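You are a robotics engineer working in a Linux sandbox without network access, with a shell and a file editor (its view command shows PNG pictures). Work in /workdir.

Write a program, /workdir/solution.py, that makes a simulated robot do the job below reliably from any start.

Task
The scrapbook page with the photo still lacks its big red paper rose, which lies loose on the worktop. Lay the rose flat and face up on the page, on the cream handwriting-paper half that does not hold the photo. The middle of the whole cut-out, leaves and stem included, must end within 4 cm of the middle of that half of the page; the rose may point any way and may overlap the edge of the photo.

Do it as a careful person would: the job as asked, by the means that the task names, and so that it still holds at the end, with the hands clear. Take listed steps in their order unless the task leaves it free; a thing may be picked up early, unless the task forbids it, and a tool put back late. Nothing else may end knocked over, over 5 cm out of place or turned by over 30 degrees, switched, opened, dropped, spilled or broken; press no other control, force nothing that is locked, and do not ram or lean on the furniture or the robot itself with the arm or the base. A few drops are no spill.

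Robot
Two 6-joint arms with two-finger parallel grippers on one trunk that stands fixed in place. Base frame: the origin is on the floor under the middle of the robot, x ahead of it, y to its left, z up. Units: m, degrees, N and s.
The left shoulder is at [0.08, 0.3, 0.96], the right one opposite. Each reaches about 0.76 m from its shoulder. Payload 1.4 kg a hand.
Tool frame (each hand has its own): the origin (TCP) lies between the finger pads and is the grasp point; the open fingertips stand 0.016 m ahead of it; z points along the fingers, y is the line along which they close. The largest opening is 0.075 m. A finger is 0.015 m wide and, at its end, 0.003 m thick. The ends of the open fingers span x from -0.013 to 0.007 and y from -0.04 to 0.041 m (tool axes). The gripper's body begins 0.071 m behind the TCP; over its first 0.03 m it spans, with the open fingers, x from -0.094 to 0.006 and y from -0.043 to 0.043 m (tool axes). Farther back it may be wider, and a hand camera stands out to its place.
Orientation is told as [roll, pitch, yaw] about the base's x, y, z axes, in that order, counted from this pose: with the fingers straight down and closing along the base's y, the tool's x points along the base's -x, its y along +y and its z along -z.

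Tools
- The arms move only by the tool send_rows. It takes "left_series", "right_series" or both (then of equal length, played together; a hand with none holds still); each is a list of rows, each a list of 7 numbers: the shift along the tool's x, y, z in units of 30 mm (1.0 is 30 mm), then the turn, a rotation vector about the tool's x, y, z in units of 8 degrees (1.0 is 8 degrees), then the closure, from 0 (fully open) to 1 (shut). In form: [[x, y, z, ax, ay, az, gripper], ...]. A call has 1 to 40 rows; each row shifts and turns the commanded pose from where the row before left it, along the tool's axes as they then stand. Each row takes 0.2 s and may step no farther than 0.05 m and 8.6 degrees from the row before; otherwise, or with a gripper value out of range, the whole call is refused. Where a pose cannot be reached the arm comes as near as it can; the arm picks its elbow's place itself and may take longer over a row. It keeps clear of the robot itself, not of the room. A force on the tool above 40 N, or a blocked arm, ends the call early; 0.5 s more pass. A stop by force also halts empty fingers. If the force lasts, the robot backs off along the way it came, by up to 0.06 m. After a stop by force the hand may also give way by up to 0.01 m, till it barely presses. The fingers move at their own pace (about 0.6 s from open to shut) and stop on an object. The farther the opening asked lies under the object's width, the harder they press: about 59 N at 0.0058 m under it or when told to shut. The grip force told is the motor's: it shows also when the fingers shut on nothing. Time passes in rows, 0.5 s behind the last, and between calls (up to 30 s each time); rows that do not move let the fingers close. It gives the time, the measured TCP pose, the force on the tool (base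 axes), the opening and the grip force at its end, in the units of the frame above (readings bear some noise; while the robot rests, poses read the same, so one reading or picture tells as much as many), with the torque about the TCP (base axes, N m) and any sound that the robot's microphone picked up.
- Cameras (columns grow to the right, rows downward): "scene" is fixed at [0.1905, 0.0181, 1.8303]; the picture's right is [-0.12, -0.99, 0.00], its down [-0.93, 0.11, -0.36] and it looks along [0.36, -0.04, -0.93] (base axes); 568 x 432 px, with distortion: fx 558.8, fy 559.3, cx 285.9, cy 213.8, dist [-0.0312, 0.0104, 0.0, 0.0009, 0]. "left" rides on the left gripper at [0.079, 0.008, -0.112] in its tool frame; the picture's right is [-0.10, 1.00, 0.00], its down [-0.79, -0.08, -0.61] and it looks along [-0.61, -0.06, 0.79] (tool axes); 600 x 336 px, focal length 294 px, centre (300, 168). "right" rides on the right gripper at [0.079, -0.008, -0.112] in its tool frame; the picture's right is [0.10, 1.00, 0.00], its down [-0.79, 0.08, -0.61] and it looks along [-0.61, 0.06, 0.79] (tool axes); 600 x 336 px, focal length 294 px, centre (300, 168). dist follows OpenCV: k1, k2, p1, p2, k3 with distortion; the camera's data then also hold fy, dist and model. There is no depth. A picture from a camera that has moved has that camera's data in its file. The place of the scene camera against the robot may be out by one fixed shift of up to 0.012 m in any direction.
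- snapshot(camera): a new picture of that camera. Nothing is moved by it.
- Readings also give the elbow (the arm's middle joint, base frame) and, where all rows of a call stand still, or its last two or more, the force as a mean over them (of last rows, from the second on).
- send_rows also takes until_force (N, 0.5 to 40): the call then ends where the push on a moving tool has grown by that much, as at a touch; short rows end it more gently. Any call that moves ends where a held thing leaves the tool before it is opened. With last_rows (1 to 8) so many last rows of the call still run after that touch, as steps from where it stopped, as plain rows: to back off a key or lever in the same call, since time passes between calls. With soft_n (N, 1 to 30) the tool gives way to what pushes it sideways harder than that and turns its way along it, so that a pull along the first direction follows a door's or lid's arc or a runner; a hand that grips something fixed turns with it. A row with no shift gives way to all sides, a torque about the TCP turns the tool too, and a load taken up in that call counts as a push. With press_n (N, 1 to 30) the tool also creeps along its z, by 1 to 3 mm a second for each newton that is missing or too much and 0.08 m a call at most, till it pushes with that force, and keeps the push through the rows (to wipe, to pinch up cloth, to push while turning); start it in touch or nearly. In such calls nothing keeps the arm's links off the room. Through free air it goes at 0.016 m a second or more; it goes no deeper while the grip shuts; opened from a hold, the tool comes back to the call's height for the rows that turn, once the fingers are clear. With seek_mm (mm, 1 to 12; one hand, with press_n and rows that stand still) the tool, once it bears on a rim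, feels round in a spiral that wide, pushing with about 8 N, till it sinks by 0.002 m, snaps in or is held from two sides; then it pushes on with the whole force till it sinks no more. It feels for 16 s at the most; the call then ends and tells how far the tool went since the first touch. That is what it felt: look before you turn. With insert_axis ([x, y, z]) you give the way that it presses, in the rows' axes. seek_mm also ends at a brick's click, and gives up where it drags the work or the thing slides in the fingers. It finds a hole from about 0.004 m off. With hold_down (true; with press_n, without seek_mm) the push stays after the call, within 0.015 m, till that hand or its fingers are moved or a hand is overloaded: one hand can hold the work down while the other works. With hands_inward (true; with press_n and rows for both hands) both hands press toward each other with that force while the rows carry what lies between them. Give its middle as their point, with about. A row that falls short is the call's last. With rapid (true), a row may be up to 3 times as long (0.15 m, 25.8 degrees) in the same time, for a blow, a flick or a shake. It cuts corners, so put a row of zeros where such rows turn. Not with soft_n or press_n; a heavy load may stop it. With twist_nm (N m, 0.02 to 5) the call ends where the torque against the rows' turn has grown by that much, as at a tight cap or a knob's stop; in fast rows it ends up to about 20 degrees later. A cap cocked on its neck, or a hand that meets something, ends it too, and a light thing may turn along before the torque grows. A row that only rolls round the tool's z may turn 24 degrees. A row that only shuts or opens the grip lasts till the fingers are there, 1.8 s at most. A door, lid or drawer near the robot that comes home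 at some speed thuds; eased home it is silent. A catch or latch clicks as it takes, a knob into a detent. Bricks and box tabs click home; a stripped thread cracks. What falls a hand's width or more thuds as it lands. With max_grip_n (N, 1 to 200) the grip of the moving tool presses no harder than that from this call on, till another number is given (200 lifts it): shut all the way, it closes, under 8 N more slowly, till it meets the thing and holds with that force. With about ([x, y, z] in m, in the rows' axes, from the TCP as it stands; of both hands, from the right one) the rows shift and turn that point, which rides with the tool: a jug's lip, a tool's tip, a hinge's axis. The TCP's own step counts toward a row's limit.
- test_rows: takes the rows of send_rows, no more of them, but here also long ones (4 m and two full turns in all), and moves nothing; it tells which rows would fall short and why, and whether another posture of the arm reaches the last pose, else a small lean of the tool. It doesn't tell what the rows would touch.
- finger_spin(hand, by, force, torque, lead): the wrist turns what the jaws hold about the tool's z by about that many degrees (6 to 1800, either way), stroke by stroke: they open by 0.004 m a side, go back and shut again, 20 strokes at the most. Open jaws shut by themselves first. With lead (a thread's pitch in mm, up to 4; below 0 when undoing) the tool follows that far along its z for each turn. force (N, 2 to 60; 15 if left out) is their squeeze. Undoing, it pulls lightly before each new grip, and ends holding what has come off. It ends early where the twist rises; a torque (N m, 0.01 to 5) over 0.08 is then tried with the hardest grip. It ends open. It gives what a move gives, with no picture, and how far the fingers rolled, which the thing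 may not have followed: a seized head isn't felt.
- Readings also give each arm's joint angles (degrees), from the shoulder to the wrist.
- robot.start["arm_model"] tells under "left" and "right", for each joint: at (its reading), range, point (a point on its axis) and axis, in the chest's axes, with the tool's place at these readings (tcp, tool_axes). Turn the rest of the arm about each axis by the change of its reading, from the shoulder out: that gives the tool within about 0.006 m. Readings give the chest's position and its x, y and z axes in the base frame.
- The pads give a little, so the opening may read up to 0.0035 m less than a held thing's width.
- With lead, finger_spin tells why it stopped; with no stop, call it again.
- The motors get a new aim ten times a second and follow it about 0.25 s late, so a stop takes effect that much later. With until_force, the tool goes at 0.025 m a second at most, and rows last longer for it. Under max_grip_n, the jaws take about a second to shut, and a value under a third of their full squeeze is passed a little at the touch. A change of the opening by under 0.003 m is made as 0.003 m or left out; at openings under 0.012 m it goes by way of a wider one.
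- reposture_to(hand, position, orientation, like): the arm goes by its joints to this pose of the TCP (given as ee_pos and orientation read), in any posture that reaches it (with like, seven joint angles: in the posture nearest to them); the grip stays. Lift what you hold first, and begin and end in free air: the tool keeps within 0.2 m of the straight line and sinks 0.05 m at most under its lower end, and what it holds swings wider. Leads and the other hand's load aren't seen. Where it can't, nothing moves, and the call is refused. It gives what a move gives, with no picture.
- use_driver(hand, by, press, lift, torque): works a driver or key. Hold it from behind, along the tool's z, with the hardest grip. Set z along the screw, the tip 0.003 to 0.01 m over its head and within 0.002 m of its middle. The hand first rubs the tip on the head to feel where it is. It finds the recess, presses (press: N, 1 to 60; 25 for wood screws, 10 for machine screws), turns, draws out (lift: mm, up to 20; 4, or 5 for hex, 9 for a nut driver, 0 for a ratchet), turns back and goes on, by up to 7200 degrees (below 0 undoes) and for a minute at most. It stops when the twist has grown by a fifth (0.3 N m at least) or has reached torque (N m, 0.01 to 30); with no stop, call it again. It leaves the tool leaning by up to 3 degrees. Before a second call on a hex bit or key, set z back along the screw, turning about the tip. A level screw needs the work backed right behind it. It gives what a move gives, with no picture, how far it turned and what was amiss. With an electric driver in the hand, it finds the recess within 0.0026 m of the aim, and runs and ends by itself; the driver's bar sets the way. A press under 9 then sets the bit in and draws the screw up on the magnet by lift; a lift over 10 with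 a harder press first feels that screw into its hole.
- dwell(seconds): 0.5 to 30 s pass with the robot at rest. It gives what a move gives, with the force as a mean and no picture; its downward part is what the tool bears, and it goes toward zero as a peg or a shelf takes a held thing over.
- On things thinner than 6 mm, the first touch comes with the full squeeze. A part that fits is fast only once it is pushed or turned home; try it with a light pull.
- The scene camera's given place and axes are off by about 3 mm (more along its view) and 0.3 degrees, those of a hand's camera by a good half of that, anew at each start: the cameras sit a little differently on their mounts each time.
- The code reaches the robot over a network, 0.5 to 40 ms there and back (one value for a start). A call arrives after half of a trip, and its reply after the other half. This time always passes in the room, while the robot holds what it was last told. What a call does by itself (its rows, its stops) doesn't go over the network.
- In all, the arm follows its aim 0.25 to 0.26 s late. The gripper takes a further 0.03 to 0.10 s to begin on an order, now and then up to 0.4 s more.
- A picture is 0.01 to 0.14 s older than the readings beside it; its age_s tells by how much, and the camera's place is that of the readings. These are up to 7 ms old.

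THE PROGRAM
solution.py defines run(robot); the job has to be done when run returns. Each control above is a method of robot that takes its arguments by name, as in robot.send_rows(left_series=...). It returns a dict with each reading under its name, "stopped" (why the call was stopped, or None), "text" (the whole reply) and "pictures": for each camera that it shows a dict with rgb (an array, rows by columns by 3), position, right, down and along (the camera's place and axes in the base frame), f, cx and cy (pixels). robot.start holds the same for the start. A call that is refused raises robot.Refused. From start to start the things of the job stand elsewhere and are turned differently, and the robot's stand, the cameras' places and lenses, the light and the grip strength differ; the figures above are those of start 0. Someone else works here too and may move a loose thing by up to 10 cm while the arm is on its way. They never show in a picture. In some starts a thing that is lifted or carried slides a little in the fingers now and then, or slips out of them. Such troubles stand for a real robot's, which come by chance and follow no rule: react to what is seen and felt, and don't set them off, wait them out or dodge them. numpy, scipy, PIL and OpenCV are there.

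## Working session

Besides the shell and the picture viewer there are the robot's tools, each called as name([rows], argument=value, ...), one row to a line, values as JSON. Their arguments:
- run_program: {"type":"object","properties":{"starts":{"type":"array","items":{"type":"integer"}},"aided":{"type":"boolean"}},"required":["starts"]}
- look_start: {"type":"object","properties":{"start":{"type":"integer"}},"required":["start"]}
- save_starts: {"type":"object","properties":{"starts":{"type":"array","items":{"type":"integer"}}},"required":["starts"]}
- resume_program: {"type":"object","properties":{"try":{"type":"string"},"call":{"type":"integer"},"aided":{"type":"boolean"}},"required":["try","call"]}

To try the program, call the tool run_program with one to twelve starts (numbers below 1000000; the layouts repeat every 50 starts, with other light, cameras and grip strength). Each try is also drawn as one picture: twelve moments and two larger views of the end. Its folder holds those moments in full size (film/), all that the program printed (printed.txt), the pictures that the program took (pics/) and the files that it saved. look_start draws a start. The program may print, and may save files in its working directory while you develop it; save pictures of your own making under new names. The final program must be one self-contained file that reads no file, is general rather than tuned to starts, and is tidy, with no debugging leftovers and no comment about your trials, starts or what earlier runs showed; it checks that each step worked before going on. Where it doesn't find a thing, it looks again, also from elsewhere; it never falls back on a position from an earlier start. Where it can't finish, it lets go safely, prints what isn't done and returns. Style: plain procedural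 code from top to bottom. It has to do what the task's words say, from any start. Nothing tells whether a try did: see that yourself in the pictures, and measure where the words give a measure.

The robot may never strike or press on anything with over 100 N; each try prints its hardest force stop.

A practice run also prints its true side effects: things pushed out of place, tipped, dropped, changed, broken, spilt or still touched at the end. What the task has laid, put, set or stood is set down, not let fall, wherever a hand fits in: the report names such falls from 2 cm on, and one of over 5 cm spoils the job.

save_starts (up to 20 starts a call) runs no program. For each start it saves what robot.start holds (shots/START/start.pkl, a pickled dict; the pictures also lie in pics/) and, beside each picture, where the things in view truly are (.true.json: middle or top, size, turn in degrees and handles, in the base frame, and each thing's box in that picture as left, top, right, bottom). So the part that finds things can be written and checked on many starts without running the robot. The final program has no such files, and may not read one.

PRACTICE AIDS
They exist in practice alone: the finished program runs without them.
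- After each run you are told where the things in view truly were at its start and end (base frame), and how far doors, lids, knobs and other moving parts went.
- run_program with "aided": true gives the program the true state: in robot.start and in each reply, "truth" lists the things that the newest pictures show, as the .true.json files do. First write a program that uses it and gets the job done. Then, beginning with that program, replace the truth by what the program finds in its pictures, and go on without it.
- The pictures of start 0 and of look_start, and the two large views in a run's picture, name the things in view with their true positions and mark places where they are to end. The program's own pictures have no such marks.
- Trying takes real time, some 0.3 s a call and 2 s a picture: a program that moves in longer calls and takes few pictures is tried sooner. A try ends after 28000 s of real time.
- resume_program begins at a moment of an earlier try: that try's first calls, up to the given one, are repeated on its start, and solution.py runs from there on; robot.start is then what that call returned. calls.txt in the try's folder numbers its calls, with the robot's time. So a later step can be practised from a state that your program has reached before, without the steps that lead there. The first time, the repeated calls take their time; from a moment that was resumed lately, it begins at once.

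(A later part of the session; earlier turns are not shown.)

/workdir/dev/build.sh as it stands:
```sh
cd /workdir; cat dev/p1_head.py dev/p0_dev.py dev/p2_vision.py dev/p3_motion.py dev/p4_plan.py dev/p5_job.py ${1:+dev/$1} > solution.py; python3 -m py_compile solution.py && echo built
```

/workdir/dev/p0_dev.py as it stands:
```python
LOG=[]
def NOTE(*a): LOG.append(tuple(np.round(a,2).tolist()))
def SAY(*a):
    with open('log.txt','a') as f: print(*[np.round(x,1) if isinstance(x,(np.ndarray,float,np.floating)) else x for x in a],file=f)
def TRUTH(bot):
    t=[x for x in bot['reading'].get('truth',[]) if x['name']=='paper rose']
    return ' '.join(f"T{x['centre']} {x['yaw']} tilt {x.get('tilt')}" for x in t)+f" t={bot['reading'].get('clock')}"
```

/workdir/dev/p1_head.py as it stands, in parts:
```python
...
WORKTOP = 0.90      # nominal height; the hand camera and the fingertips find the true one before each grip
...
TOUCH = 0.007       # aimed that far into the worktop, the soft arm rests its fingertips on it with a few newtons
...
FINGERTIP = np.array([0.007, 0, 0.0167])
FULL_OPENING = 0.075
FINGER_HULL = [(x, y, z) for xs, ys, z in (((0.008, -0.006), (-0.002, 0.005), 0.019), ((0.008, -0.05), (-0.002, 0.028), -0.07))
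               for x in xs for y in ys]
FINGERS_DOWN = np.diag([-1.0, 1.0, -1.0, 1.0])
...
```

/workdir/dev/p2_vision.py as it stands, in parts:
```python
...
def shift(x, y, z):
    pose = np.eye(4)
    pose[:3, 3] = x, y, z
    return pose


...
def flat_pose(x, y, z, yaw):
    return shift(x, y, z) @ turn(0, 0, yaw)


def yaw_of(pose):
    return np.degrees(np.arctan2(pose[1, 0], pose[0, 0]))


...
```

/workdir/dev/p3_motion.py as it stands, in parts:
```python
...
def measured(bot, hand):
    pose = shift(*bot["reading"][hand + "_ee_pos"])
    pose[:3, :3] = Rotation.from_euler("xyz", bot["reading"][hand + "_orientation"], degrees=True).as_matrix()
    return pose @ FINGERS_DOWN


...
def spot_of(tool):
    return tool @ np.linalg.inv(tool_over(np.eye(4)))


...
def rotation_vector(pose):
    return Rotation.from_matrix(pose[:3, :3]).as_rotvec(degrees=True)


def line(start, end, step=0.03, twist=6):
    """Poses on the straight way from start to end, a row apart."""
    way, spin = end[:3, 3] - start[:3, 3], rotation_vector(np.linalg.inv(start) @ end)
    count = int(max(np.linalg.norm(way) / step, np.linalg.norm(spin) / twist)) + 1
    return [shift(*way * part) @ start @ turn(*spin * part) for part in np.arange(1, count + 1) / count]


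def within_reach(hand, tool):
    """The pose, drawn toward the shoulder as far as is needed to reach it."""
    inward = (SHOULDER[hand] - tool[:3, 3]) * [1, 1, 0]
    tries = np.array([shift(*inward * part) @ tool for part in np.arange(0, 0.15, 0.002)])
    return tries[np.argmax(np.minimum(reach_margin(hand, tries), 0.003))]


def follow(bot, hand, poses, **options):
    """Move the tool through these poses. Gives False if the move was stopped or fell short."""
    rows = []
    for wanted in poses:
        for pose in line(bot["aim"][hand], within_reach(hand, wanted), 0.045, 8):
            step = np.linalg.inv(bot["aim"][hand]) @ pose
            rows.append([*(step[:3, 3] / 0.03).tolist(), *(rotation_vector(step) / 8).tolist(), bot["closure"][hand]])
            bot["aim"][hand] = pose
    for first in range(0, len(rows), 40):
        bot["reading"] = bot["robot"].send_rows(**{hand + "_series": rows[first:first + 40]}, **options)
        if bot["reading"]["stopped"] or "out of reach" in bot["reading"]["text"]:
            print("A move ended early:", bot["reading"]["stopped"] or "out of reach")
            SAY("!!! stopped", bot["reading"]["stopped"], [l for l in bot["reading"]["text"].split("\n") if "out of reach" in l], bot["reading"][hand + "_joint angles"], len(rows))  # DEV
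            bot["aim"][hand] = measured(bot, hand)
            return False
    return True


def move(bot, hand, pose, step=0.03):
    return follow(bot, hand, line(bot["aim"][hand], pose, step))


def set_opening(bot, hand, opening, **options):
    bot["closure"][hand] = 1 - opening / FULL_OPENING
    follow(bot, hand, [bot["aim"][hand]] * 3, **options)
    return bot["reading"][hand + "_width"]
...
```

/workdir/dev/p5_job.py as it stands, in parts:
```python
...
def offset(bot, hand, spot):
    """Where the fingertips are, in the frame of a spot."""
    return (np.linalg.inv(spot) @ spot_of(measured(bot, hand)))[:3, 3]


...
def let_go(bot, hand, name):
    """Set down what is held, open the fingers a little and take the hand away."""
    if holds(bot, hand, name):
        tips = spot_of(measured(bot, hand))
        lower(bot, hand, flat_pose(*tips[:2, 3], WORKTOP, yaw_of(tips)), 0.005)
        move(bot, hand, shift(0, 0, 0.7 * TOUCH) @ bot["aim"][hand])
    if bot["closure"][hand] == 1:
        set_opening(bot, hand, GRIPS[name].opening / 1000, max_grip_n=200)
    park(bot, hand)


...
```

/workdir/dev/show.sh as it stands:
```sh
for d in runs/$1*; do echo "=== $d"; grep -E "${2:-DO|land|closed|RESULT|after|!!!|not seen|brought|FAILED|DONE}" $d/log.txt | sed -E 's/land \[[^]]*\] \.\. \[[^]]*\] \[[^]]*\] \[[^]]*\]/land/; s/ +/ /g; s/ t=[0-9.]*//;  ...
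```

run_program(starts=[22,31,37,30,10,3,17,32], aided=true)

```text
start 22: the program ran to its end; ended at 86 s after 66 calls; force stops 0; side effects: none; picture: runs/024_start22/film.png
truly, at the start (base frame, m): paper rose middle [0.58, -0.26, 0.903], turned 52.0 degrees; scrapbook page middle [0.57, 0.1, 0.9], turned -90.0 degrees; park photo middle [0.522, 0.058, 0.901], turned -90.0 degrees; foam square middle [0.683, 0.369, 0.901], turned -90.0 degrees; foam square middle [0.683, 0.381, 0.901], turned -90.0 degrees; foam square middle [0.683, 0.393, 0.901], turned -90.0 degrees; foam square middle [0.695, 0.331, 0.901], turned -90.0 degrees; foam square middle [0.683, 0.406, 0.901], turned -90.0 degrees; foam square middle [0.695, 0.344, 0.901], turned -90.0 degrees; top middle drawer unit drawer middle [0.627, 0.1, 0.779], slid to 0.0 (shut 0.0, open 0.475); foam square middle [0.695, 0.356, 0.901], turned -90.0 degrees; foam square middle [0.695, 0.369, 0.901], turned -90.0 degrees; top right drawer unit drawer middle [0.627, -0.5, 0.779], slid to 0.0 (shut 0.0, open 0.475); foam square middle [0.695, 0.381, 0.901], turned -90.0 degrees; foam square middle [0.695, 0.393, 0.901], turned -90.0 degrees; foam square middle [0.708, 0.307, 0.901], turned -90.0 degrees
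truly, at the end (base frame, m): paper rose middle [0.561, 0.165, 0.903], turned -46.0 degrees; scrapbook page middle [0.569, 0.101, 0.9], turned -90.0 degrees; foam square middle [0.683, 0.406, 0.901], turned -90.0 degrees; foam square middle [0.683, 0.393, 0.901], turned -90.0 degrees; foam square middle [0.683, 0.381, 0.901], turned -90.0 degrees; top right drawer unit drawer middle [0.627, -0.5, 0.779], slid to 0.0 (shut 0.0, open 0.475); foam square middle [0.695, 0.406, 0.901], turned -90.0 degrees; foam square middle [0.683, 0.369, 0.901], turned -90.0 degrees; foam square middle [0.695, 0.393, 0.901], turned -90.0 degrees; foam square middle [0.695, 0.381, 0.901], turned -90.0 degrees; foam square middle [0.708, 0.406, 0.901], turned -90.0 degrees; foam square middle [0.695, 0.369, 0.901], turned -90.0 degrees; foam square middle [0.708, 0.393, 0.901], turned -90.0 degrees; foam square middle [0.695, 0.356, 0.901], turned -90.0 degrees; foam square middle [0.708, 0.381, 0.901], turned -90.0 degrees; foam square middle [0.695, 0.344, 0.901], turned -90.0 degrees
truly, parts that move: top middle drawer unit drawer slides from 0 (shut) to 475 (open) mm: 0 at the start, 0 to 0 on the way, 0 at the end; top right drawer unit drawer slides from 0 (shut) to 475 (open) mm: 0 at the start, 0 to 0 on the way, 0 at the end; second right drawer unit drawer slides from 0 (shut) to 475 (open) mm: 0 at the start, 0 to 0 on the way, 0 at the end; second middle drawer unit drawer slides from 0 (shut) to 475 (open) mm: 0 at the start, 0 to 0 on the way, 0 at the end
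Done: the rose lies 11 mm from the middle of the page's free half.

start 31: the program ran to its end; ended at 116 s after 95 calls; force stops 0; side effects: none; picture: runs/024_start31/film.png
truly, at the start (base frame, m): paper rose middle [0.634, -0.413, 0.903], turned 24.0 degrees; scrapbook page middle [0.62, 0.0, 0.9], turned -90.0 degrees; foam square middle [0.733, 0.293, 0.901], turned -90.0 degrees; foam square middle [0.733, 0.281, 0.901], turned -90.0 degrees; foam square middle [0.733, 0.269, 0.901], turned -90.0 degrees; foam square middle [0.745, 0.269, 0.901], turned -90.0 degrees; foam square middle [0.745, 0.256, 0.901], turned -90.0 degrees; foam square middle [0.745, 0.244, 0.901], turned -90.0 degrees; foam square middle [0.745, 0.231, 0.901], turned -90.0 degrees; foam square middle [0.758, 0.256, 0.901], turned -90.0 degrees; foam square middle [0.758, 0.244, 0.901], turned -90.0 degrees; foam square middle [0.758, 0.231, 0.901], turned -90.0 degrees; foam square middle [0.758, 0.219, 0.901], turned -90.0 degrees; foam square middle [0.758, 0.207, 0.901], turned -90.0 degrees; foam square liner middle [0.77, 0.25, 0.9], turned -90.0 degrees; foam square middle [0.77, 0.231, 0.901], turned -90.0 degrees
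truly, at the end (base frame, m): paper rose middle [0.626, 0.065, 0.903], turned -57.0 degrees; scrapbook page middle [0.618, 0.011, 0.9], turned -90.0 degrees; top right drawer unit drawer middle [0.677, -0.6, 0.779], slid to 0.0 (shut 0.0, open 0.475); top left drawer unit drawer middle [0.677, 0.6, 0.779], slid to 0.0 (shut 0.0, open 0.475)
truly, parts that move: top left drawer unit drawer slides from 0 (shut) to 475 (open) mm: 0 at the start, 0 to 0 on the way, 0 at the end; top right drawer unit drawer slides from 0 (shut) to 475 (open) mm: 0 at the start, 0 to 0 on the way, 0 at the end; second right drawer unit drawer slides from 0 (shut) to 475 (open) mm: 0 at the start, 0 to 0 on the way, 0 at the end; top middle drawer unit drawer slides from 0 (shut) to 475 (open) mm: 0 at the start, 0 to 0 on the way, 0 at the end; second middle drawer unit drawer slides from 0 (shut) to 475 (open) mm: 0 at the start, 0 to 0 on the way, 0 at the end
Done: the rose lies 20 mm from the middle of the page's free half.

start 37: the program ran to its end; ended at 116 s after 98 calls; force stops 0; side effects: none; picture: runs/024_start37/film.png
truly, at the start (base frame, m): paper rose middle [0.618, -0.366, 0.903], turned 37.0 degrees; scrapbook page middle [0.62, 0.05, 0.9], turned -90.0 degrees; foam square middle [0.733, 0.319, 0.901], turned -90.0 degrees; foam square middle [0.733, 0.331, 0.901], turned -90.0 degrees; foam square middle [0.733, 0.343, 0.901], turned -90.0 degrees; park photo middle [0.572, 0.008, 0.901], turned -90.0 degrees; foam square middle [0.733, 0.356, 0.901], turned -90.0 degrees; foam square middle [0.745, 0.294, 0.901], turned -90.0 degrees; foam square middle [0.745, 0.306, 0.901], turned -90.0 degrees; foam square middle [0.745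, 0.281, 0.901], turned -90.0 degrees; foam square middle [0.745, 0.319, 0.901], turned -90.0 degrees; foam square middle [0.745, 0.331, 0.901], turned -90.0 degrees; foam square middle [0.745, 0.343, 0.901], turned -90.0 degrees; foam square middle [0.745, 0.356, 0.901], turned -90.0 degrees; foam square middle [0.758, 0.294, 0.901], turned -90.0 degrees; foam square middle [0.758, 0.306, 0.901], turned -90.0 degrees
truly, at the end (base frame, m): paper rose middle [0.618, 0.137, 0.903], turned -48.0 degrees; scrapbook page middle [0.614, 0.054, 0.9], turned -90.0 degrees; top right drawer unit drawer middle [0.677, -0.55, 0.779], slid to 0.0 (shut 0.0, open 0.475); top left drawer unit drawer middle [0.677, 0.65, 0.779], slid to 0.0 (shut 0.0, open 0.475); foam square middle [0.733, 0.356, 0.901], turned -90.0 degrees; foam square middle [0.733, 0.343, 0.901], turned -90.0 degrees; foam square middle [0.733, 0.331, 0.901], turned -90.0 degrees; foam square middle [0.745, 0.356, 0.901], turned -90.0 degrees; foam square middle [0.733, 0.319, 0.901], turned -90.0 degrees; foam square middle [0.745, 0.343, 0.901], turned -90.0 degrees; foam square middle [0.745, 0.331, 0.901], turned -90.0 degrees; foam square middle [0.758, 0.356, 0.901], turned -90.0 degrees
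truly, parts that move: top right drawer unit drawer slides from 0 (shut) to 475 (open) mm: 0 at the start, 0 to 0 on the way, 0 at the end; top left drawer unit drawer slides from 0 (shut) to 475 (open) mm: 0 at the start, 0 to 0 on the way, 0 at the end; second right drawer unit drawer slides from 0 (shut) to 475 (open) mm: 0 at the start, 0 to 0 on the way, 0 at the end; top middle drawer unit drawer slides from 0 (shut) to 475 (open) mm: 0 at the start, 0 to 0 on the way, 0 at the end; second middle drawer unit drawer slides from 0 (shut) to 475 (open) mm: 0 at the start, 0 to 0 on the way, 0 at the end
Done: the rose lies 12 mm from the middle of the page's free half.

start 30: the program ran to its end; ended at 123 s after 100 calls; force stops 0; side effects: none; picture: runs/024_start30/film.png
truly, at the start (base frame, m): paper rose middle [0.588, -0.304, 0.903], turned 108.0 degrees; scrapbook page middle [0.62, 0.05, 0.9], turned -90.0 degrees; park photo middle [0.572, 0.008, 0.901], turned -90.0 degrees; top right drawer unit drawer middle [0.677, -0.55, 0.779], slid to 0.0 (shut 0.0, open 0.475); top middle drawer unit drawer middle [0.677, 0.05, 0.779], slid to 0.0 (shut 0.0, open 0.475); second right drawer unit drawer middle [0.677, -0.55, 0.635], slid to 0.0 (shut 0.0, open 0.475)
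truly, at the end (base frame, m): paper rose middle [0.625, 0.118, 0.903], turned -50.0 degrees; scrapbook page middle [0.62, 0.05, 0.9], turned -90.0 degrees; top right drawer unit drawer middle [0.677, -0.55, 0.779], slid to 0.0 (shut 0.0, open 0.475); top left drawer unit drawer middle [0.677, 0.65, 0.779], slid to 0.0 (shut 0.0, open 0.475)
truly, parts that move: top right drawer unit drawer slides from 0 (shut) to 475 (open) mm: 0 at the start, 0 to 0 on the way, 0 at the end; top middle drawer unit drawer slides from 0 (shut) to 475 (open) mm: 0 at the start, 0 to 0 on the way, 0 at the end; second right drawer unit drawer slides from 0 (shut) to 475 (open) mm: 0 at the start, 0 to 0 on the way, 0 at the end; top left drawer unit drawer slides from 0 (shut) to 475 (open) mm: 0 at the start, 0 to 0 on the way, 0 at the end; second middle drawer unit drawer slides from 0 (shut) to 475 (open) mm: 0 at the start, 0 to 0 on the way, 0 at the end
Done: the rose lies 7 mm from the middle of the page's free half.

start 10: the program ran to its end; ended at 109 s after 82 calls; force stops 0; side effects: none; picture: runs/024_start10/film.png
truly, at the start (base frame, m): paper rose middle [0.577, -0.32, 0.903], turned 167.0 degrees; scrapbook page middle [0.62, 0.05, 0.9], turned -90.0 degrees; park photo middle [0.572, 0.008, 0.901], turned -90.0 degrees; foam square liner middle [0.77, 0.3, 0.9], turned -90.0 degrees; top middle drawer unit drawer middle [0.677, 0.05, 0.779], slid to 0.0 (shut 0.0, open 0.475); top right drawer unit drawer middle [0.677, -0.55, 0.779], slid to 0.0 (shut 0.0, open 0.475)
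truly, at the end (base frame, m): paper rose middle [0.631, 0.12, 0.903], turned -52.0 degrees; scrapbook page middle [0.625, 0.046, 0.9], turned -90.0 degrees; top right drawer unit drawer middle [0.677, -0.55, 0.779], slid to 0.0 (shut 0.0, open 0.475); top left drawer unit drawer middle [0.677, 0.65, 0.779], slid to 0.0 (shut 0.0, open 0.475)
truly, parts that move: top middle drawer unit drawer slides from 0 (shut) to 475 (open) mm: 0 at the start, 0 to 0 on the way, 0 at the end; top right drawer unit drawer slides from 0 (shut) to 475 (open) mm: 0 at the start, 0 to 0 on the way, 0 at the end; top left drawer unit drawer slides from 0 (shut) to 475 (open) mm: 0 at the start, 0 to 0 on the way, 0 at the end; second right drawer unit drawer slides from 0 (shut) to 475 (open) mm: 0 at the start, 0 to 0 on the way, 0 at the end; second middle drawer unit drawer slides from 0 (shut) to 475 (open) mm: 0 at the start, 0 to 0 on the way, 0 at the end
A move ended early: stopped in row 12 (right hand): the held thing left the tool; the commanded pose is now the measured one
The right hand missed or lost the rose at its left leaves from the stem; looking again.
A move ended early: stopped in row 5 (right hand): the held thing left the tool; the commanded pose is now the measured one
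The right hand missed or lost the rose at its stem; looking again.
Done: the rose lies 8 mm from the middle of the page's free half.

start 3: the program ran to its end; ended at 89 s after 70 calls; force stops 0; side effects: none; picture: runs/024_start3/film.png
truly, at the start (base frame, m): paper rose middle [0.5, -0.385, 0.903], turned 81.0 degrees; scrapbook page middle [0.57, 0.05, 0.9], turned -90.0 degrees; park photo middle [0.522, 0.008, 0.901], turned -90.0 degrees; top right drawer unit drawer middle [0.627, -0.55, 0.779], slid to 0.0 (shut 0.0, open 0.475); foam square middle [0.683, 0.319, 0.901], turned -90.0 degrees; foam square middle [0.683, 0.331, 0.901], turned -90.0 degrees; foam square middle [0.683, 0.343, 0.901], turned -90.0 degrees; foam square middle [0.683, 0.356, 0.901], turned -90.0 degrees; foam square middle [0.695, 0.306, 0.901], turned -90.0 degrees; foam square middle [0.695, 0.294, 0.901], turned -90.0 degrees; foam square middle [0.695, 0.319, 0.901], turned -90.0 degrees; foam square middle [0.695, 0.281, 0.901], turned -90.0 degrees; foam square middle [0.695, 0.331, 0.901], turned -90.0 degrees; foam square middle [0.695, 0.343, 0.901], turned -90.0 degrees; foam square middle [0.695, 0.356, 0.901], turned -90.0 degrees; foam square middle [0.708, 0.306, 0.901], turned -90.0 degrees
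truly, at the end (base frame, m): paper rose middle [0.567, 0.131, 0.904], turned -141.0 degrees; scrapbook page middle [0.57, 0.05, 0.9], turned -90.0 degrees; top right drawer unit drawer middle [0.627, -0.55, 0.779], slid to 0.0 (shut 0.0, open 0.475); foam square middle [0.683, 0.356, 0.901], turned -90.0 degrees; top left drawer unit drawer middle [0.627, 0.65, 0.779], slid to 0.0 (shut 0.0, open 0.475); foam square middle [0.683, 0.343, 0.901], turned -90.0 degrees; foam square middle [0.695, 0.356, 0.901], turned -90.0 degrees; foam square middle [0.683, 0.331, 0.901], turned -90.0 degrees; foam square middle [0.695, 0.343, 0.901], turned -90.0 degrees; foam square middle [0.683, 0.319, 0.901], turned -90.0 degrees; foam square middle [0.695, 0.331, 0.901], turned -90.0 degrees; foam square middle [0.708, 0.356, 0.901], turned -90.0 degrees; foam square middle [0.708, 0.343, 0.901], turned -90.0 degrees; foam square middle [0.695, 0.319, 0.901], turned -90.0 degrees; foam square middle [0.708, 0.331, 0.901], turned -90.0 degrees; foam square middle [0.72, 0.356, 0.901], turned -90.0 degrees
truly, parts that move: top right drawer unit drawer slides from 0 (shut) to 475 (open) mm: 0 at the start, 0 to 0 on the way, 0 at the end; top left drawer unit drawer slides from 0 (shut) to 475 (open) mm: 0 at the start, 0 to 0 on the way, 0 at the end; second right drawer unit drawer slides from 0 (shut) to 475 (open) mm: 0 at the start, 0 to 0 on the way, 0 at the end; top middle drawer unit drawer slides from 0 (shut) to 475 (open) mm: 0 at the start, 0 to 0 on the way, 0 at the end; second middle drawer unit drawer slides from 0 (shut) to 475 (open) mm: 0 at the start, 0 to 0 on the way, 0 at the end
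Done: the rose lies 5 mm from the middle of the page's free half.

start 17: the program ran to its end; ended at 87 s after 69 calls; force stops 0; side effects: none; picture: runs/024_start17/film.png
truly, at the start (base frame, m): paper rose middle [0.536, -0.411, 0.903], turned 171.0 degrees; scrapbook page middle [0.57, 0.0, 0.9], turned -90.0 degrees; foam square middle [0.683, 0.306, 0.901], turned -90.0 degrees; foam square middle [0.683, 0.293, 0.901], turned -90.0 degrees; foam square middle [0.683, 0.281, 0.901], turned -90.0 degrees; foam square middle [0.683, 0.269, 0.901], turned -90.0 degrees; foam square middle [0.695, 0.306, 0.901], turned -90.0 degrees; foam square middle [0.695, 0.293, 0.901], turned -90.0 degrees; foam square middle [0.695, 0.281, 0.901], turned -90.0 degrees; foam square middle [0.695, 0.269, 0.901], turned -90.0 degrees; foam square middle [0.695, 0.256, 0.901], turned -90.0 degrees; top right drawer unit drawer middle [0.627, -0.6, 0.779], slid to 0.0 (shut 0.0, open 0.475); foam square middle [0.695, 0.244, 0.901], turned -90.0 degrees; foam square middle [0.695, 0.231, 0.901], turned -90.0 degrees; foam square middle [0.708, 0.306, 0.901], turned -90.0 degrees; foam square middle [0.708, 0.293, 0.901], turned -90.0 degrees
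truly, at the end (base frame, m): paper rose middle [0.571, 0.078, 0.903], turned -48.0 degrees; scrapbook page middle [0.566, 0.003, 0.9], turned -90.0 degrees; top right drawer unit drawer middle [0.627, -0.6, 0.779], slid to 0.0 (shut 0.0, open 0.475); top left drawer unit drawer middle [0.627, 0.6, 0.779], slid to 0.0 (shut 0.0, open 0.475); foam square middle [0.683, 0.306, 0.901], turned -90.0 degrees; foam square middle [0.683, 0.293, 0.901], turned -90.0 degrees; foam square middle [0.695, 0.306, 0.901], turned -90.0 degrees; foam square middle [0.683, 0.281, 0.901], turned -90.0 degrees; foam square middle [0.695, 0.293, 0.901], turned -90.0 degrees; foam square middle [0.708, 0.306, 0.901], turned -90.0 degrees; foam square middle [0.683, 0.269, 0.901], turned -90.0 degrees; foam square middle [0.695, 0.281, 0.901], turned -90.0 degrees; foam square middle [0.708, 0.293, 0.901], turned -90.0 degrees; foam square middle [0.695, 0.269, 0.901], turned -90.0 degrees; foam square middle [0.72, 0.306, 0.901], turned -90.0 degrees; foam square middle [0.708, 0.281, 0.901], turned -90.0 degrees
truly, parts that move: top right drawer unit drawer slides from 0 (shut) to 475 (open) mm: 0 at the start, 0 to 0 on the way, 0 at the end; top left drawer unit drawer slides from 0 (shut) to 475 (open) mm: 0 at the start, 0 to 0 on the way, 0 at the end; second right drawer unit drawer slides from 0 (shut) to 475 (open) mm: 0 at the start, 0 to 0 on the way, 0 at the end; top middle drawer unit drawer slides from 0 (shut) to 475 (open) mm: 0 at the start, 0 to 0 on the way, 0 at the end; border punch lever turns from 0 (shut) to 14 (open) degrees: -0 at the start, -0 to -0 on the way, -0 at the end; second middle drawer unit drawer slides from 0 (shut) to 475 (open) mm: 0 at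 the start, 0 to 0 on the way, 0 at the end
Done: the rose lies 6 mm from the middle of the page's free half.

start 32: the program ran to its end; ended at 91 s after 71 calls; force stops 0; side effects: none; picture: runs/024_start32/film.png
truly, at the start (base frame, m): paper rose middle [0.615, -0.282, 0.903], turned 63.0 degrees; scrapbook page middle [0.57, 0.05, 0.9], turned -90.0 degrees; park photo middle [0.522, 0.008, 0.901], turned -90.0 degrees; foam square middle [0.683, 0.319, 0.901], turned -90.0 degrees; foam square middle [0.683, 0.331, 0.901], turned -90.0 degrees; foam square middle [0.683, 0.343, 0.901], turned -90.0 degrees; foam square middle [0.683, 0.356, 0.901], turned -90.0 degrees; foam square middle [0.695, 0.294, 0.901], turned -90.0 degrees; foam square middle [0.695, 0.306, 0.901], turned -90.0 degrees; foam square middle [0.695, 0.281, 0.901], turned -90.0 degrees; foam square middle [0.695, 0.319, 0.901], turned -90.0 degrees; foam square middle [0.695, 0.331, 0.901], turned -90.0 degrees; foam square middle [0.695, 0.343, 0.901], turned -90.0 degrees; foam square middle [0.695, 0.356, 0.901], turned -90.0 degrees; foam square middle [0.708, 0.294, 0.901], turned -90.0 degrees; foam square middle [0.708, 0.306, 0.901], turned -90.0 degrees
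truly, at the end (base frame, m): paper rose middle [0.561, 0.127, 0.904], turned -142.0 degrees; scrapbook page middle [0.57, 0.05, 0.9], turned -90.0 degrees; top right drawer unit drawer middle [0.627, -0.55, 0.779], slid to 0.0 (shut 0.0, open 0.475); foam square middle [0.683, 0.356, 0.901], turned -90.0 degrees; foam square middle [0.683, 0.343, 0.901], turned -90.0 degrees; foam square middle [0.695, 0.356, 0.901], turned -90.0 degrees; foam square middle [0.683, 0.331, 0.901], turned -90.0 degrees; foam square middle [0.695, 0.343, 0.901], turned -90.0 degrees; foam square middle [0.683, 0.319, 0.901], turned -90.0 degrees; foam square middle [0.695, 0.331, 0.901], turned -90.0 degrees; foam square middle [0.708, 0.356, 0.901], turned -90.0 degrees; foam square middle [0.708, 0.343, 0.901], turned -90.0 degrees; foam square middle [0.695, 0.319, 0.901], turned -90.0 degrees; foam square middle [0.708, 0.331, 0.901], turned -90.0 degrees; foam square middle [0.72, 0.356, 0.901], turned -90.0 degrees; foam square middle [0.695, 0.306, 0.901], turned -90.0 degrees
truly, parts that move: top left drawer unit drawer slides from 0 (shut) to 475 (open) mm: 0 at the start, 0 to 0 on the way, 0 at the end; top right drawer unit drawer slides from 0 (shut) to 475 (open) mm: 0 at the start, 0 to 0 on the way, 0 at the end; top middle drawer unit drawer slides from 0 (shut) to 475 (open) mm: 0 at the start, 0 to 0 on the way, 0 at the end; second middle drawer unit drawer slides from 0 (shut) to 475 (open) mm: 0 at the start, 0 to 0 on the way, 0 at the end; second right drawer unit drawer slides from 0 (shut) to 475 (open) mm: 0 at the start, 0 to 0 on the way, 0 at the end
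Done: the rose lies 4 mm from the middle of the page's free half.
```

```bash
cd /workdir; sh dev/show.sh 024 'DO|closed|!!!|not seen|over goal|FAILED|DONE|hover' 130
```

```text
=== runs/024_start10
DO right left leaves from the stem heading 24.9 to [524.7 -312.5] -145.0 False
 closed 53.4 [-0.3 0.9 -0.9]
!!! stopped stopped in row 12 (right hand): the held thing left the tool; 
 FAILED 27.2 T[0.526, -0.327, 0.903] -162.0 tilt 0
DO right stem heading -61.8 to [617.6 107.2] -50.0 True
 closed 6.8 [0.4 0.9 0.3]
!!! stopped stopped in row 5 (right hand): the held thing left the tool; 
 FAILED 0.0 T[0.593, -0.312, 0.903] -152.0 tilt 0
DO right stem heading -51.3 to [617.6 107.2] -50.0 True
 closed 6.4 [4.8 3. 0.6]
 over goal [4.7 30.7] -3.9 [(0.5, 1.0), (0.49, 1.0), (0.46, 1.0), (0.23, 1.0)] T[0.617, 0.092, 0.921] -53.0 tilt 2
DONE 8.1 moves 3
=== runs/024_start17
DO right left leaves from the stem heading 29.6 to [467.3 -308.4] -145.0 False
 hover 7 4.0
 closed 53.6 [1. -0.7 -0.8]
DO right stem heading -44.1 to [560.4 71.3] -50.0 True
 closed 6.7 [0.4 1. -0.6]
 over goal [12.5 5.6] 1.8 [(0.51, 1.0), (0.51, 1.0), (0.2, 1.0), (0.51, 1.0)] T[0.557, 0.066, 0.918] -48.0 tilt 2
DONE 6.4 moves 2
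=== runs/024_start22
DO right stem from above heading -27.4 to [474.8 -224.5] -15.0 False
 closed 6.4 [1.3 1.3 1.3]
DO right stem heading 81.9 to [562. 161.3] -45.0 True
 closed 6.6 [0.4 -0.7 -0.3]
DONE 10.6 moves 2
=== runs/024_start3
DO right top leaf heading -49.1 to [469.9 -253.4] -160.0 False
 closed 30.0 [1.6 0.7 -2.4]
DO left stem heading -60.7 to [558.6 131.2] -140.0 True
 closed 6.4 [2.6 -0.2 2. ]
 over goal [12.7 -5. ] -0.7 [(0.51, 1.0), (0.51, 1.0), (0.27, 1.0), (0.28, 1.0)] T[0.55, 0.132, 0.926] -141.0 tilt 2
DONE 5.3 moves 2
=== runs/024_start30
DO right top leaf heading -22.6 to [538.3 -298. ] 170.0 False
 closed 30.1 [1.8 -1.3 -1.3]
DO right left leaves from the stem heading 27.1 to [535.8 -300.9] -145.0 False
 closed 53.5 [1.3 0.6 0.8]
DO right stem heading -45.5 to [630.5 118.4] -50.0 True
 closed 6.6 [1.1 -0.9 -0.4]
 over goal [-6.2 5.6] -0.1 [(0.58, 0.95), (0.13, 0.95), (0.13, 0.94), (0.22, 0.95)] T[0.626, 0.115, 0.932] -50.0 tilt 1
DONE 6.7 moves 3
=== runs/024_start31
DO right stem from above heading -55.3 to [540. -309.9] 5.0 False
 hover 8 4.0
 closed 6.7 [1.6 -1.1 0.2]
DO right left leaves heading 42.8 to [623.9 -310.5] -70.0 False
 closed 53.6 [-0. 0.7 0.7]
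DO right stem heading 30.4 to [625.6 74.9] -55.0 True
 closed 6.3 [1.2 1.8 1. ]
DONE 19.7 moves 3
=== runs/024_start32
DO right top leaf heading -66.3 to [476. -260.] -160.0 False
 closed 29.9 [0.9 -2. -2.3]
DO left stem heading -61.2 to [563.1 124.9] -140.0 True
 closed 6.8 [2.4 1.7 -0.2]
 over goal [9. 0.5] -1.6 [(0.58, 1.0), (0.58, 1.0), (0.25, 1.0), (0.17, 1.0)] T[0.551, 0.125, 0.933] -143.0 tilt 3
DONE 3.7 moves 2
=== runs/024_start37
DO right stem from above heading -42.5 to [529.6 -295.4] 10.0 False
 hover 4 4.0
 closed 6.5 [2.6 -0.4 -0.7]
DO right left leaves heading 50.4 to [613.4 -335.7] -70.0 False
 closed 53.6 [0.6 0.9 -0.1]
DO right stem heading 33.9 to [612.5 129.6] -50.0 True
 closed 6.5 [0.5 2.7 0.3]
 over goal [5.4 -3.2] 1.6 [(0.53, 1.0), (0.53, 1.0), (0.2, 1.0), (0.17, 1.0)] T[0.616, 0.126, 0.924] -49.0 tilt 1
DONE 12.1 moves 3
```

```bash
cd /workdir; for s in 31 37 10 17; do echo == $s; tail -9 runs/024_start$s/log.txt | cut -c1-230; done; ls runs/024_start31 runs/024_start31/pics | tail -30
```

```text
== 31
   high chg 7.4 tip [-25.7   1.3  57.1] tilt [-0.3 -2.4] [(0.8, 0.88)] T[0.622, -0.313, 0.903] -70.0 tilt 0 t=81.3
   low chg 1.9 tip [ 1.7 -0.3 23.2] tilt [-0.4 -2.4] [(0.78, 0.77)] T[0.622, -0.313, 0.903] -70.0 tilt 0 t=83.4
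   land [1.1, -0.1, 22.1, 6.1] .. [-0.2, 0.3, 4.2, 6.7] [0.2, -0.6, 1.9, 6.9] [0.4, 0.1, 1.2, 8.7] [0.2, -0.3, 1.1, 11.1] [1.3, -1.9, 6.4]
   closed 6.3 [1.2 1.8 1. ]
   lifted [-2.1  2.1 13.9]
   brought T[0.625, 0.061, 0.916] -56.0 tilt 11 t=100.7 6.7 [-1.8 -1.4 27.1] [-1.9, -1.4, -0.6]
   land [0.0, 0.0, 31.5, 5.1] .. [0.8, 0.2, 9.6, 11.3] [1.1, 0.3, 6.5, 12.1] [2.1, 0.1, 6.3, 14.4] [3.2, -0.2, 6.2, 16.9] [0.6, 0.6, 2.0]
survey scene [632.9  68.9 -57. ] [625.4  14.8 -89.8] [(0.59, 1.0), (0.59, 1.0), (0.17, 1.0), (0.18, 1.0), (0.63, 0.79)] T[0.626, 0.065, 0.903] -57.0 tilt 0 t=116.0
DONE 19.7 moves 3
== 37
   low chg 1.6 tip [-0.  -1.5 21.2] tilt [0.4 0.7] [(0.79, 0.75)] T[0.617, -0.333, 0.903] -67.0 tilt 0 t=81.8
   land [1.3, -1.4, 19.2, 3.2] .. [-0.4, 0.6, 2.9, 7.9] [0.4, -0.0, 0.7, 8.2] [0.5, -0.1, 0.5, 10.5] [0.4, -0.2, 0.3, 12.8] [0.7, -2.0, 6.5]
   closed 6.5 [0.5 2.7 0.3]
   lifted [-1.6  0.9 14.3]
   brought T[0.616, 0.126, 0.924] -49.0 tilt 1 t=100.5 6.5 [-0.4 -2.3 26.2] [-9.5, -7.4, -3.5]
   over goal [ 5.4 -3.2] 1.6 [(0.53, 1.0), (0.53, 1.0), (0.2, 1.0), (0.17, 1.0)] T[0.616, 0.126, 0.924] -49.0 tilt 1 t=100.5
   land [0.0, 0.0, 24.7, 4.0] .. [1.8, 0.3, 5.8, 10.2] [4.2, -0.4, 5.5, 12.4] [5.7, -1.0, 5.4, 14.7] [7.9, -1.8, 5.1, 17.0] [0.8, 0.9, 3.2]
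survey scene [611.1 144.9 -47.7] [608.5  62.2 -89.9] [(0.64, 1.0), (0.62, 0.8)] T[0.618, 0.137, 0.903] -48.0 tilt 0 t=116.1
DONE 12.1 moves 3
== 10
   low chg 4.1 tip [-2.9  2.3 17.7] tilt [ 2.2 -1.1] [(0.79, 0.73)] T[0.593, -0.312, 0.903] -152.0 tilt 0 t=75.0
   land [0.1, -0.5, 15.1, -0.9] .. [0.2, 0.1, 1.1, 2.1] [-0.1, 0.3, 0.9, 4.4] [0.1, 0.3, 0.7, 6.7] [0.4, 0.1, 0.7, 9.2] [4.6, 3.1, 5.4]
   closed 6.4 [4.8 3.  0.6]
   lifted [-0.5 -2.9 11.7]
   brought T[0.617, 0.092, 0.921] -53.0 tilt 2 t=93.0 6.4 [-0.4  0.3 25.7] [-7.9, -4.1, -1.5]
   over goal [ 4.7 30.7] -3.9 [(0.5, 1.0), (0.49, 1.0), (0.46, 1.0), (0.23, 1.0)] T[0.617, 0.092, 0.921] -53.0 tilt 2 t=93.0
   land [0.0, 0.0, 26.4, 4.0] .. [0.6, -0.5, 10.5, 8.1] [2.6, -0.5, 9.8, 11.3] [6.6, -0.8, 10.0, 15.6] [6.0, -1.6, 9.8, 19.4] [5.4, 4.6, 4.8]
survey scene [629.6 105.9 -51.5] [623.6  32.1 -89.7] [(0.73, 1.0), (0.67, 0.78)] T[0.631, 0.12, 0.903] -52.0 tilt 0 t=108.6
DONE 8.1 moves 3
== 17
   low chg 2.4 tip [-0.1  3.1 22.2] tilt [ 1.8 -2.4] [(0.79, 0.77)] T[0.472, -0.314, 0.903] -145.0 tilt 0 t=53.6
   land [0.4, -0.1, 18.6, 2.6] .. [0.3, -0.5, 3.4, 5.9] [0.5, -0.5, 0.8, 5.8] [-0.2, -0.2, -0.4, 7.1] [-0.0, -0.3, -0.5, 9.5] [1.0, 1.1, 5.1]
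   closed 6.7 [ 0.4  1.  -0.6]
   lifted [-1.4 -3.7 14.9]
   brought T[0.557, 0.066, 0.918] -48.0 tilt 2 t=71.6 6.7 [-2.5  0.9 23.5] [-3.3, -1.3, -1.7]
   over goal [12.5  5.6] 1.8 [(0.51, 1.0), (0.51, 1.0), (0.2, 1.0), (0.51, 1.0)] T[0.557, 0.066, 0.918] -48.0 tilt 2 t=71.6
   land [0.0, 0.0, 25.4, 1.4] .. [2.2, -0.3, 8.3, 8.3] [2.8, -0.5, 7.5, 11.5] [4.0, -0.8, 7.5, 14.0] [5.3, -1.3, 7.5, 16.5] [0.9, 0.3, 4.0]
survey scene [561.7  77.7 -48.1] [557.3   2.8 -90.1] [(0.62, 1.0), (0.64, 0.79)] T[0.571, 0.078, 0.903] -48.0 tilt 0 t=86.7
DONE 6.4 moves 2

runs/024_start31/pics:
000_left.json
000_left.png
000_right.json
000_right.png
000_scene.json
000_scene.png
006_scene.json
006_scene.png
008_right.json
008_right.png
011_right.json
011_right.png
043_scene.json
043_scene.png
046_right.json
046_right.png
048_right.json
048_right.png
076_scene.json
076_scene.png
079_right.json
079_right.png
081_right.json
081_right.png
097_scene.json
097_scene.png
114_scene.json
114_scene.png
```

View /workdir/runs/024_start31/film.png

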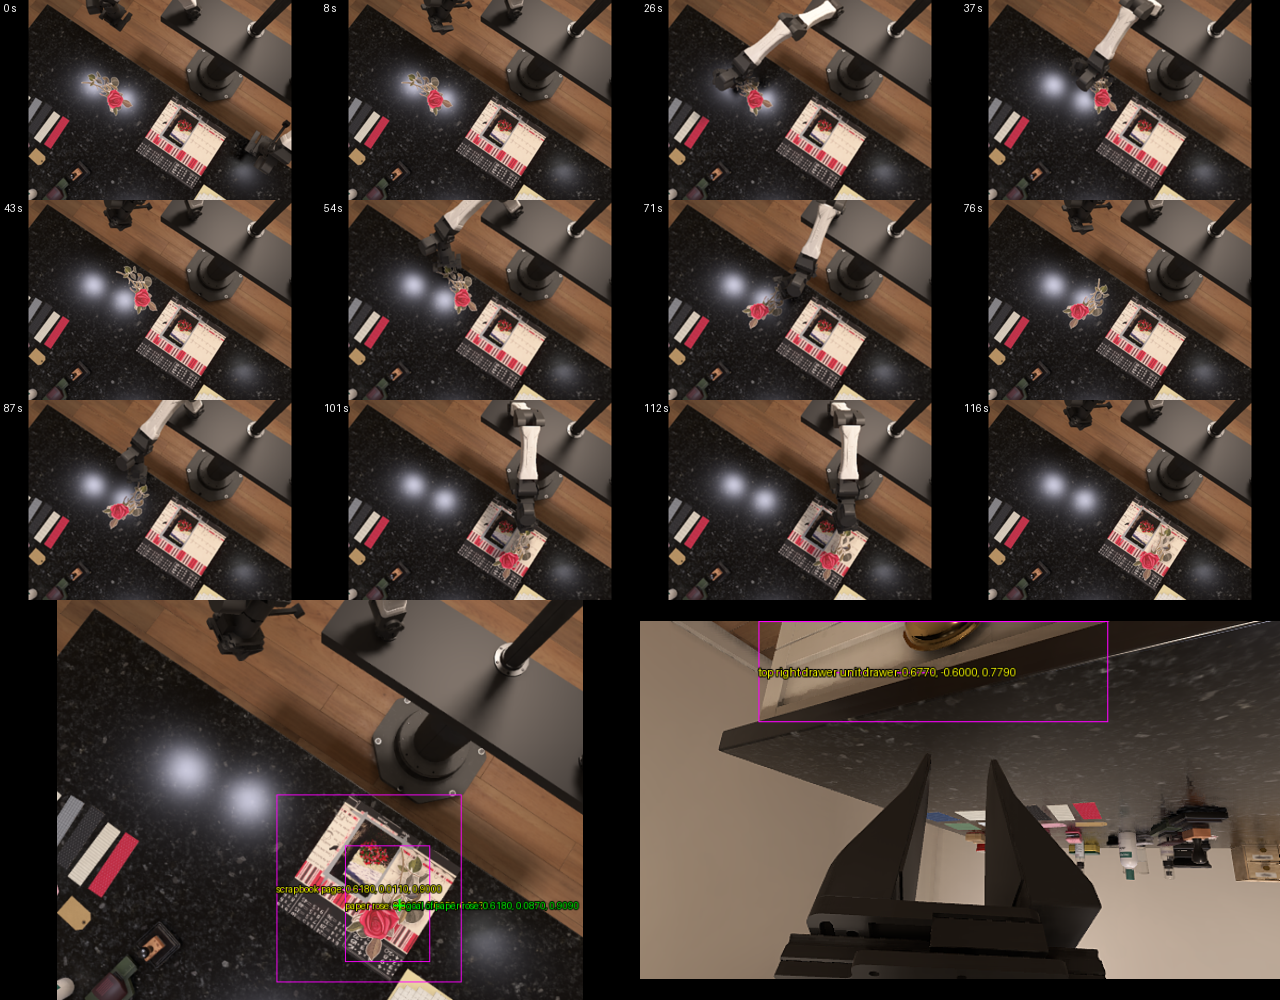

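```bash
cd /workdir; export OMP_NUM_THREADS=1; python3 - <<'E'
def sub(f,a,b):
    s=open(f).read(); assert s.count(a)==1,(f,a,s.count(a)); open(f,'w').write(s.replace(a,b))
sub('dev/p5_job.py','''        move(bot, hand, shift(0, 0, 0.7 * TOUCH) @ bot["aim"][hand])
''','''        pressed = (spot_of(measured(bot, hand)) - spot_of(bot["aim"][hand]))[2, 3]
        move(bot, hand, shift(0, 0, pressed + 0.001) @ bot["aim"][hand])
        SAY("   eased", offset(bot, hand, flat_pose(*tips[:2, 3], WORKTOP, yaw_of(tips))) * 1000, bot["reading"][hand + "_ft_force"])  # DEV
''')
sub('dev/p5_job.py','"""Set down what is held, open the fingers a little and take the hand away."""','"""Set down what is held, ease off so that the opening fingers drag nothing, and take the hand away."""')
s=open('dev/p3_motion.py').read()
a=s.index('def follow('); b=s.index('def move(')
s=s[:a]+'''def follow(bot, hand, poses, **options):
    """Move the tool through these poses. Gives False if the move was refused, was stopped or fell short."""
    path = [bot["aim"][hand]]
    for pose in poses:
        path += line(path[-1], within_reach(hand, pose), 0.045, 8)
    for first in range(0, len(path) - 1, MOST_ROWS):
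        part = path[first:first + MOST_ROWS + 1]
        steps = [np.linalg.inv(before) @ after for before, after in zip(part, part[1:])]
        rows = [np.r_[step[:3, 3] / 0.03, rotation_vector(step) / 8, bot["closure"][hand]].tolist() for step in steps]
        try:
            bot["reading"] = bot["robot"].send_rows(**{hand + "_series": rows}, **options)
        except bot["robot"].Refused as refusal:
            print("A move was refused:", refusal)
            return False
        bot["aim"][hand] = part[-1]
        if bot["reading"]["stopped"] or "out of reach" in bot["reading"]["text"]:
            print("A move ended early:", bot["reading"]["stopped"] or "out of reach")
            SAY("!!! stopped", bot["reading"]["stopped"], [l for l in bot["reading"]["text"].split("\\n") if "out of reach" in l], bot["reading"][hand + "_joint angles"], len(rows))  # DEV
            bot["aim"][hand] = measured(bot, hand)
            return False
    return True


'''+s[b:]
open('dev/p3_motion.py','w').write(s)
sub('dev/p1_head.py','FULL_OPENING = 0.075\n','FULL_OPENING = 0.075\nMOST_ROWS = 40\n')
E
cat > dev/ex10.py <<'E'
_above=find_from_above
def find_from_above(view, model, height, near=None):
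    return None
E
sh dev/build.sh ex10.py
```

```text
built
```

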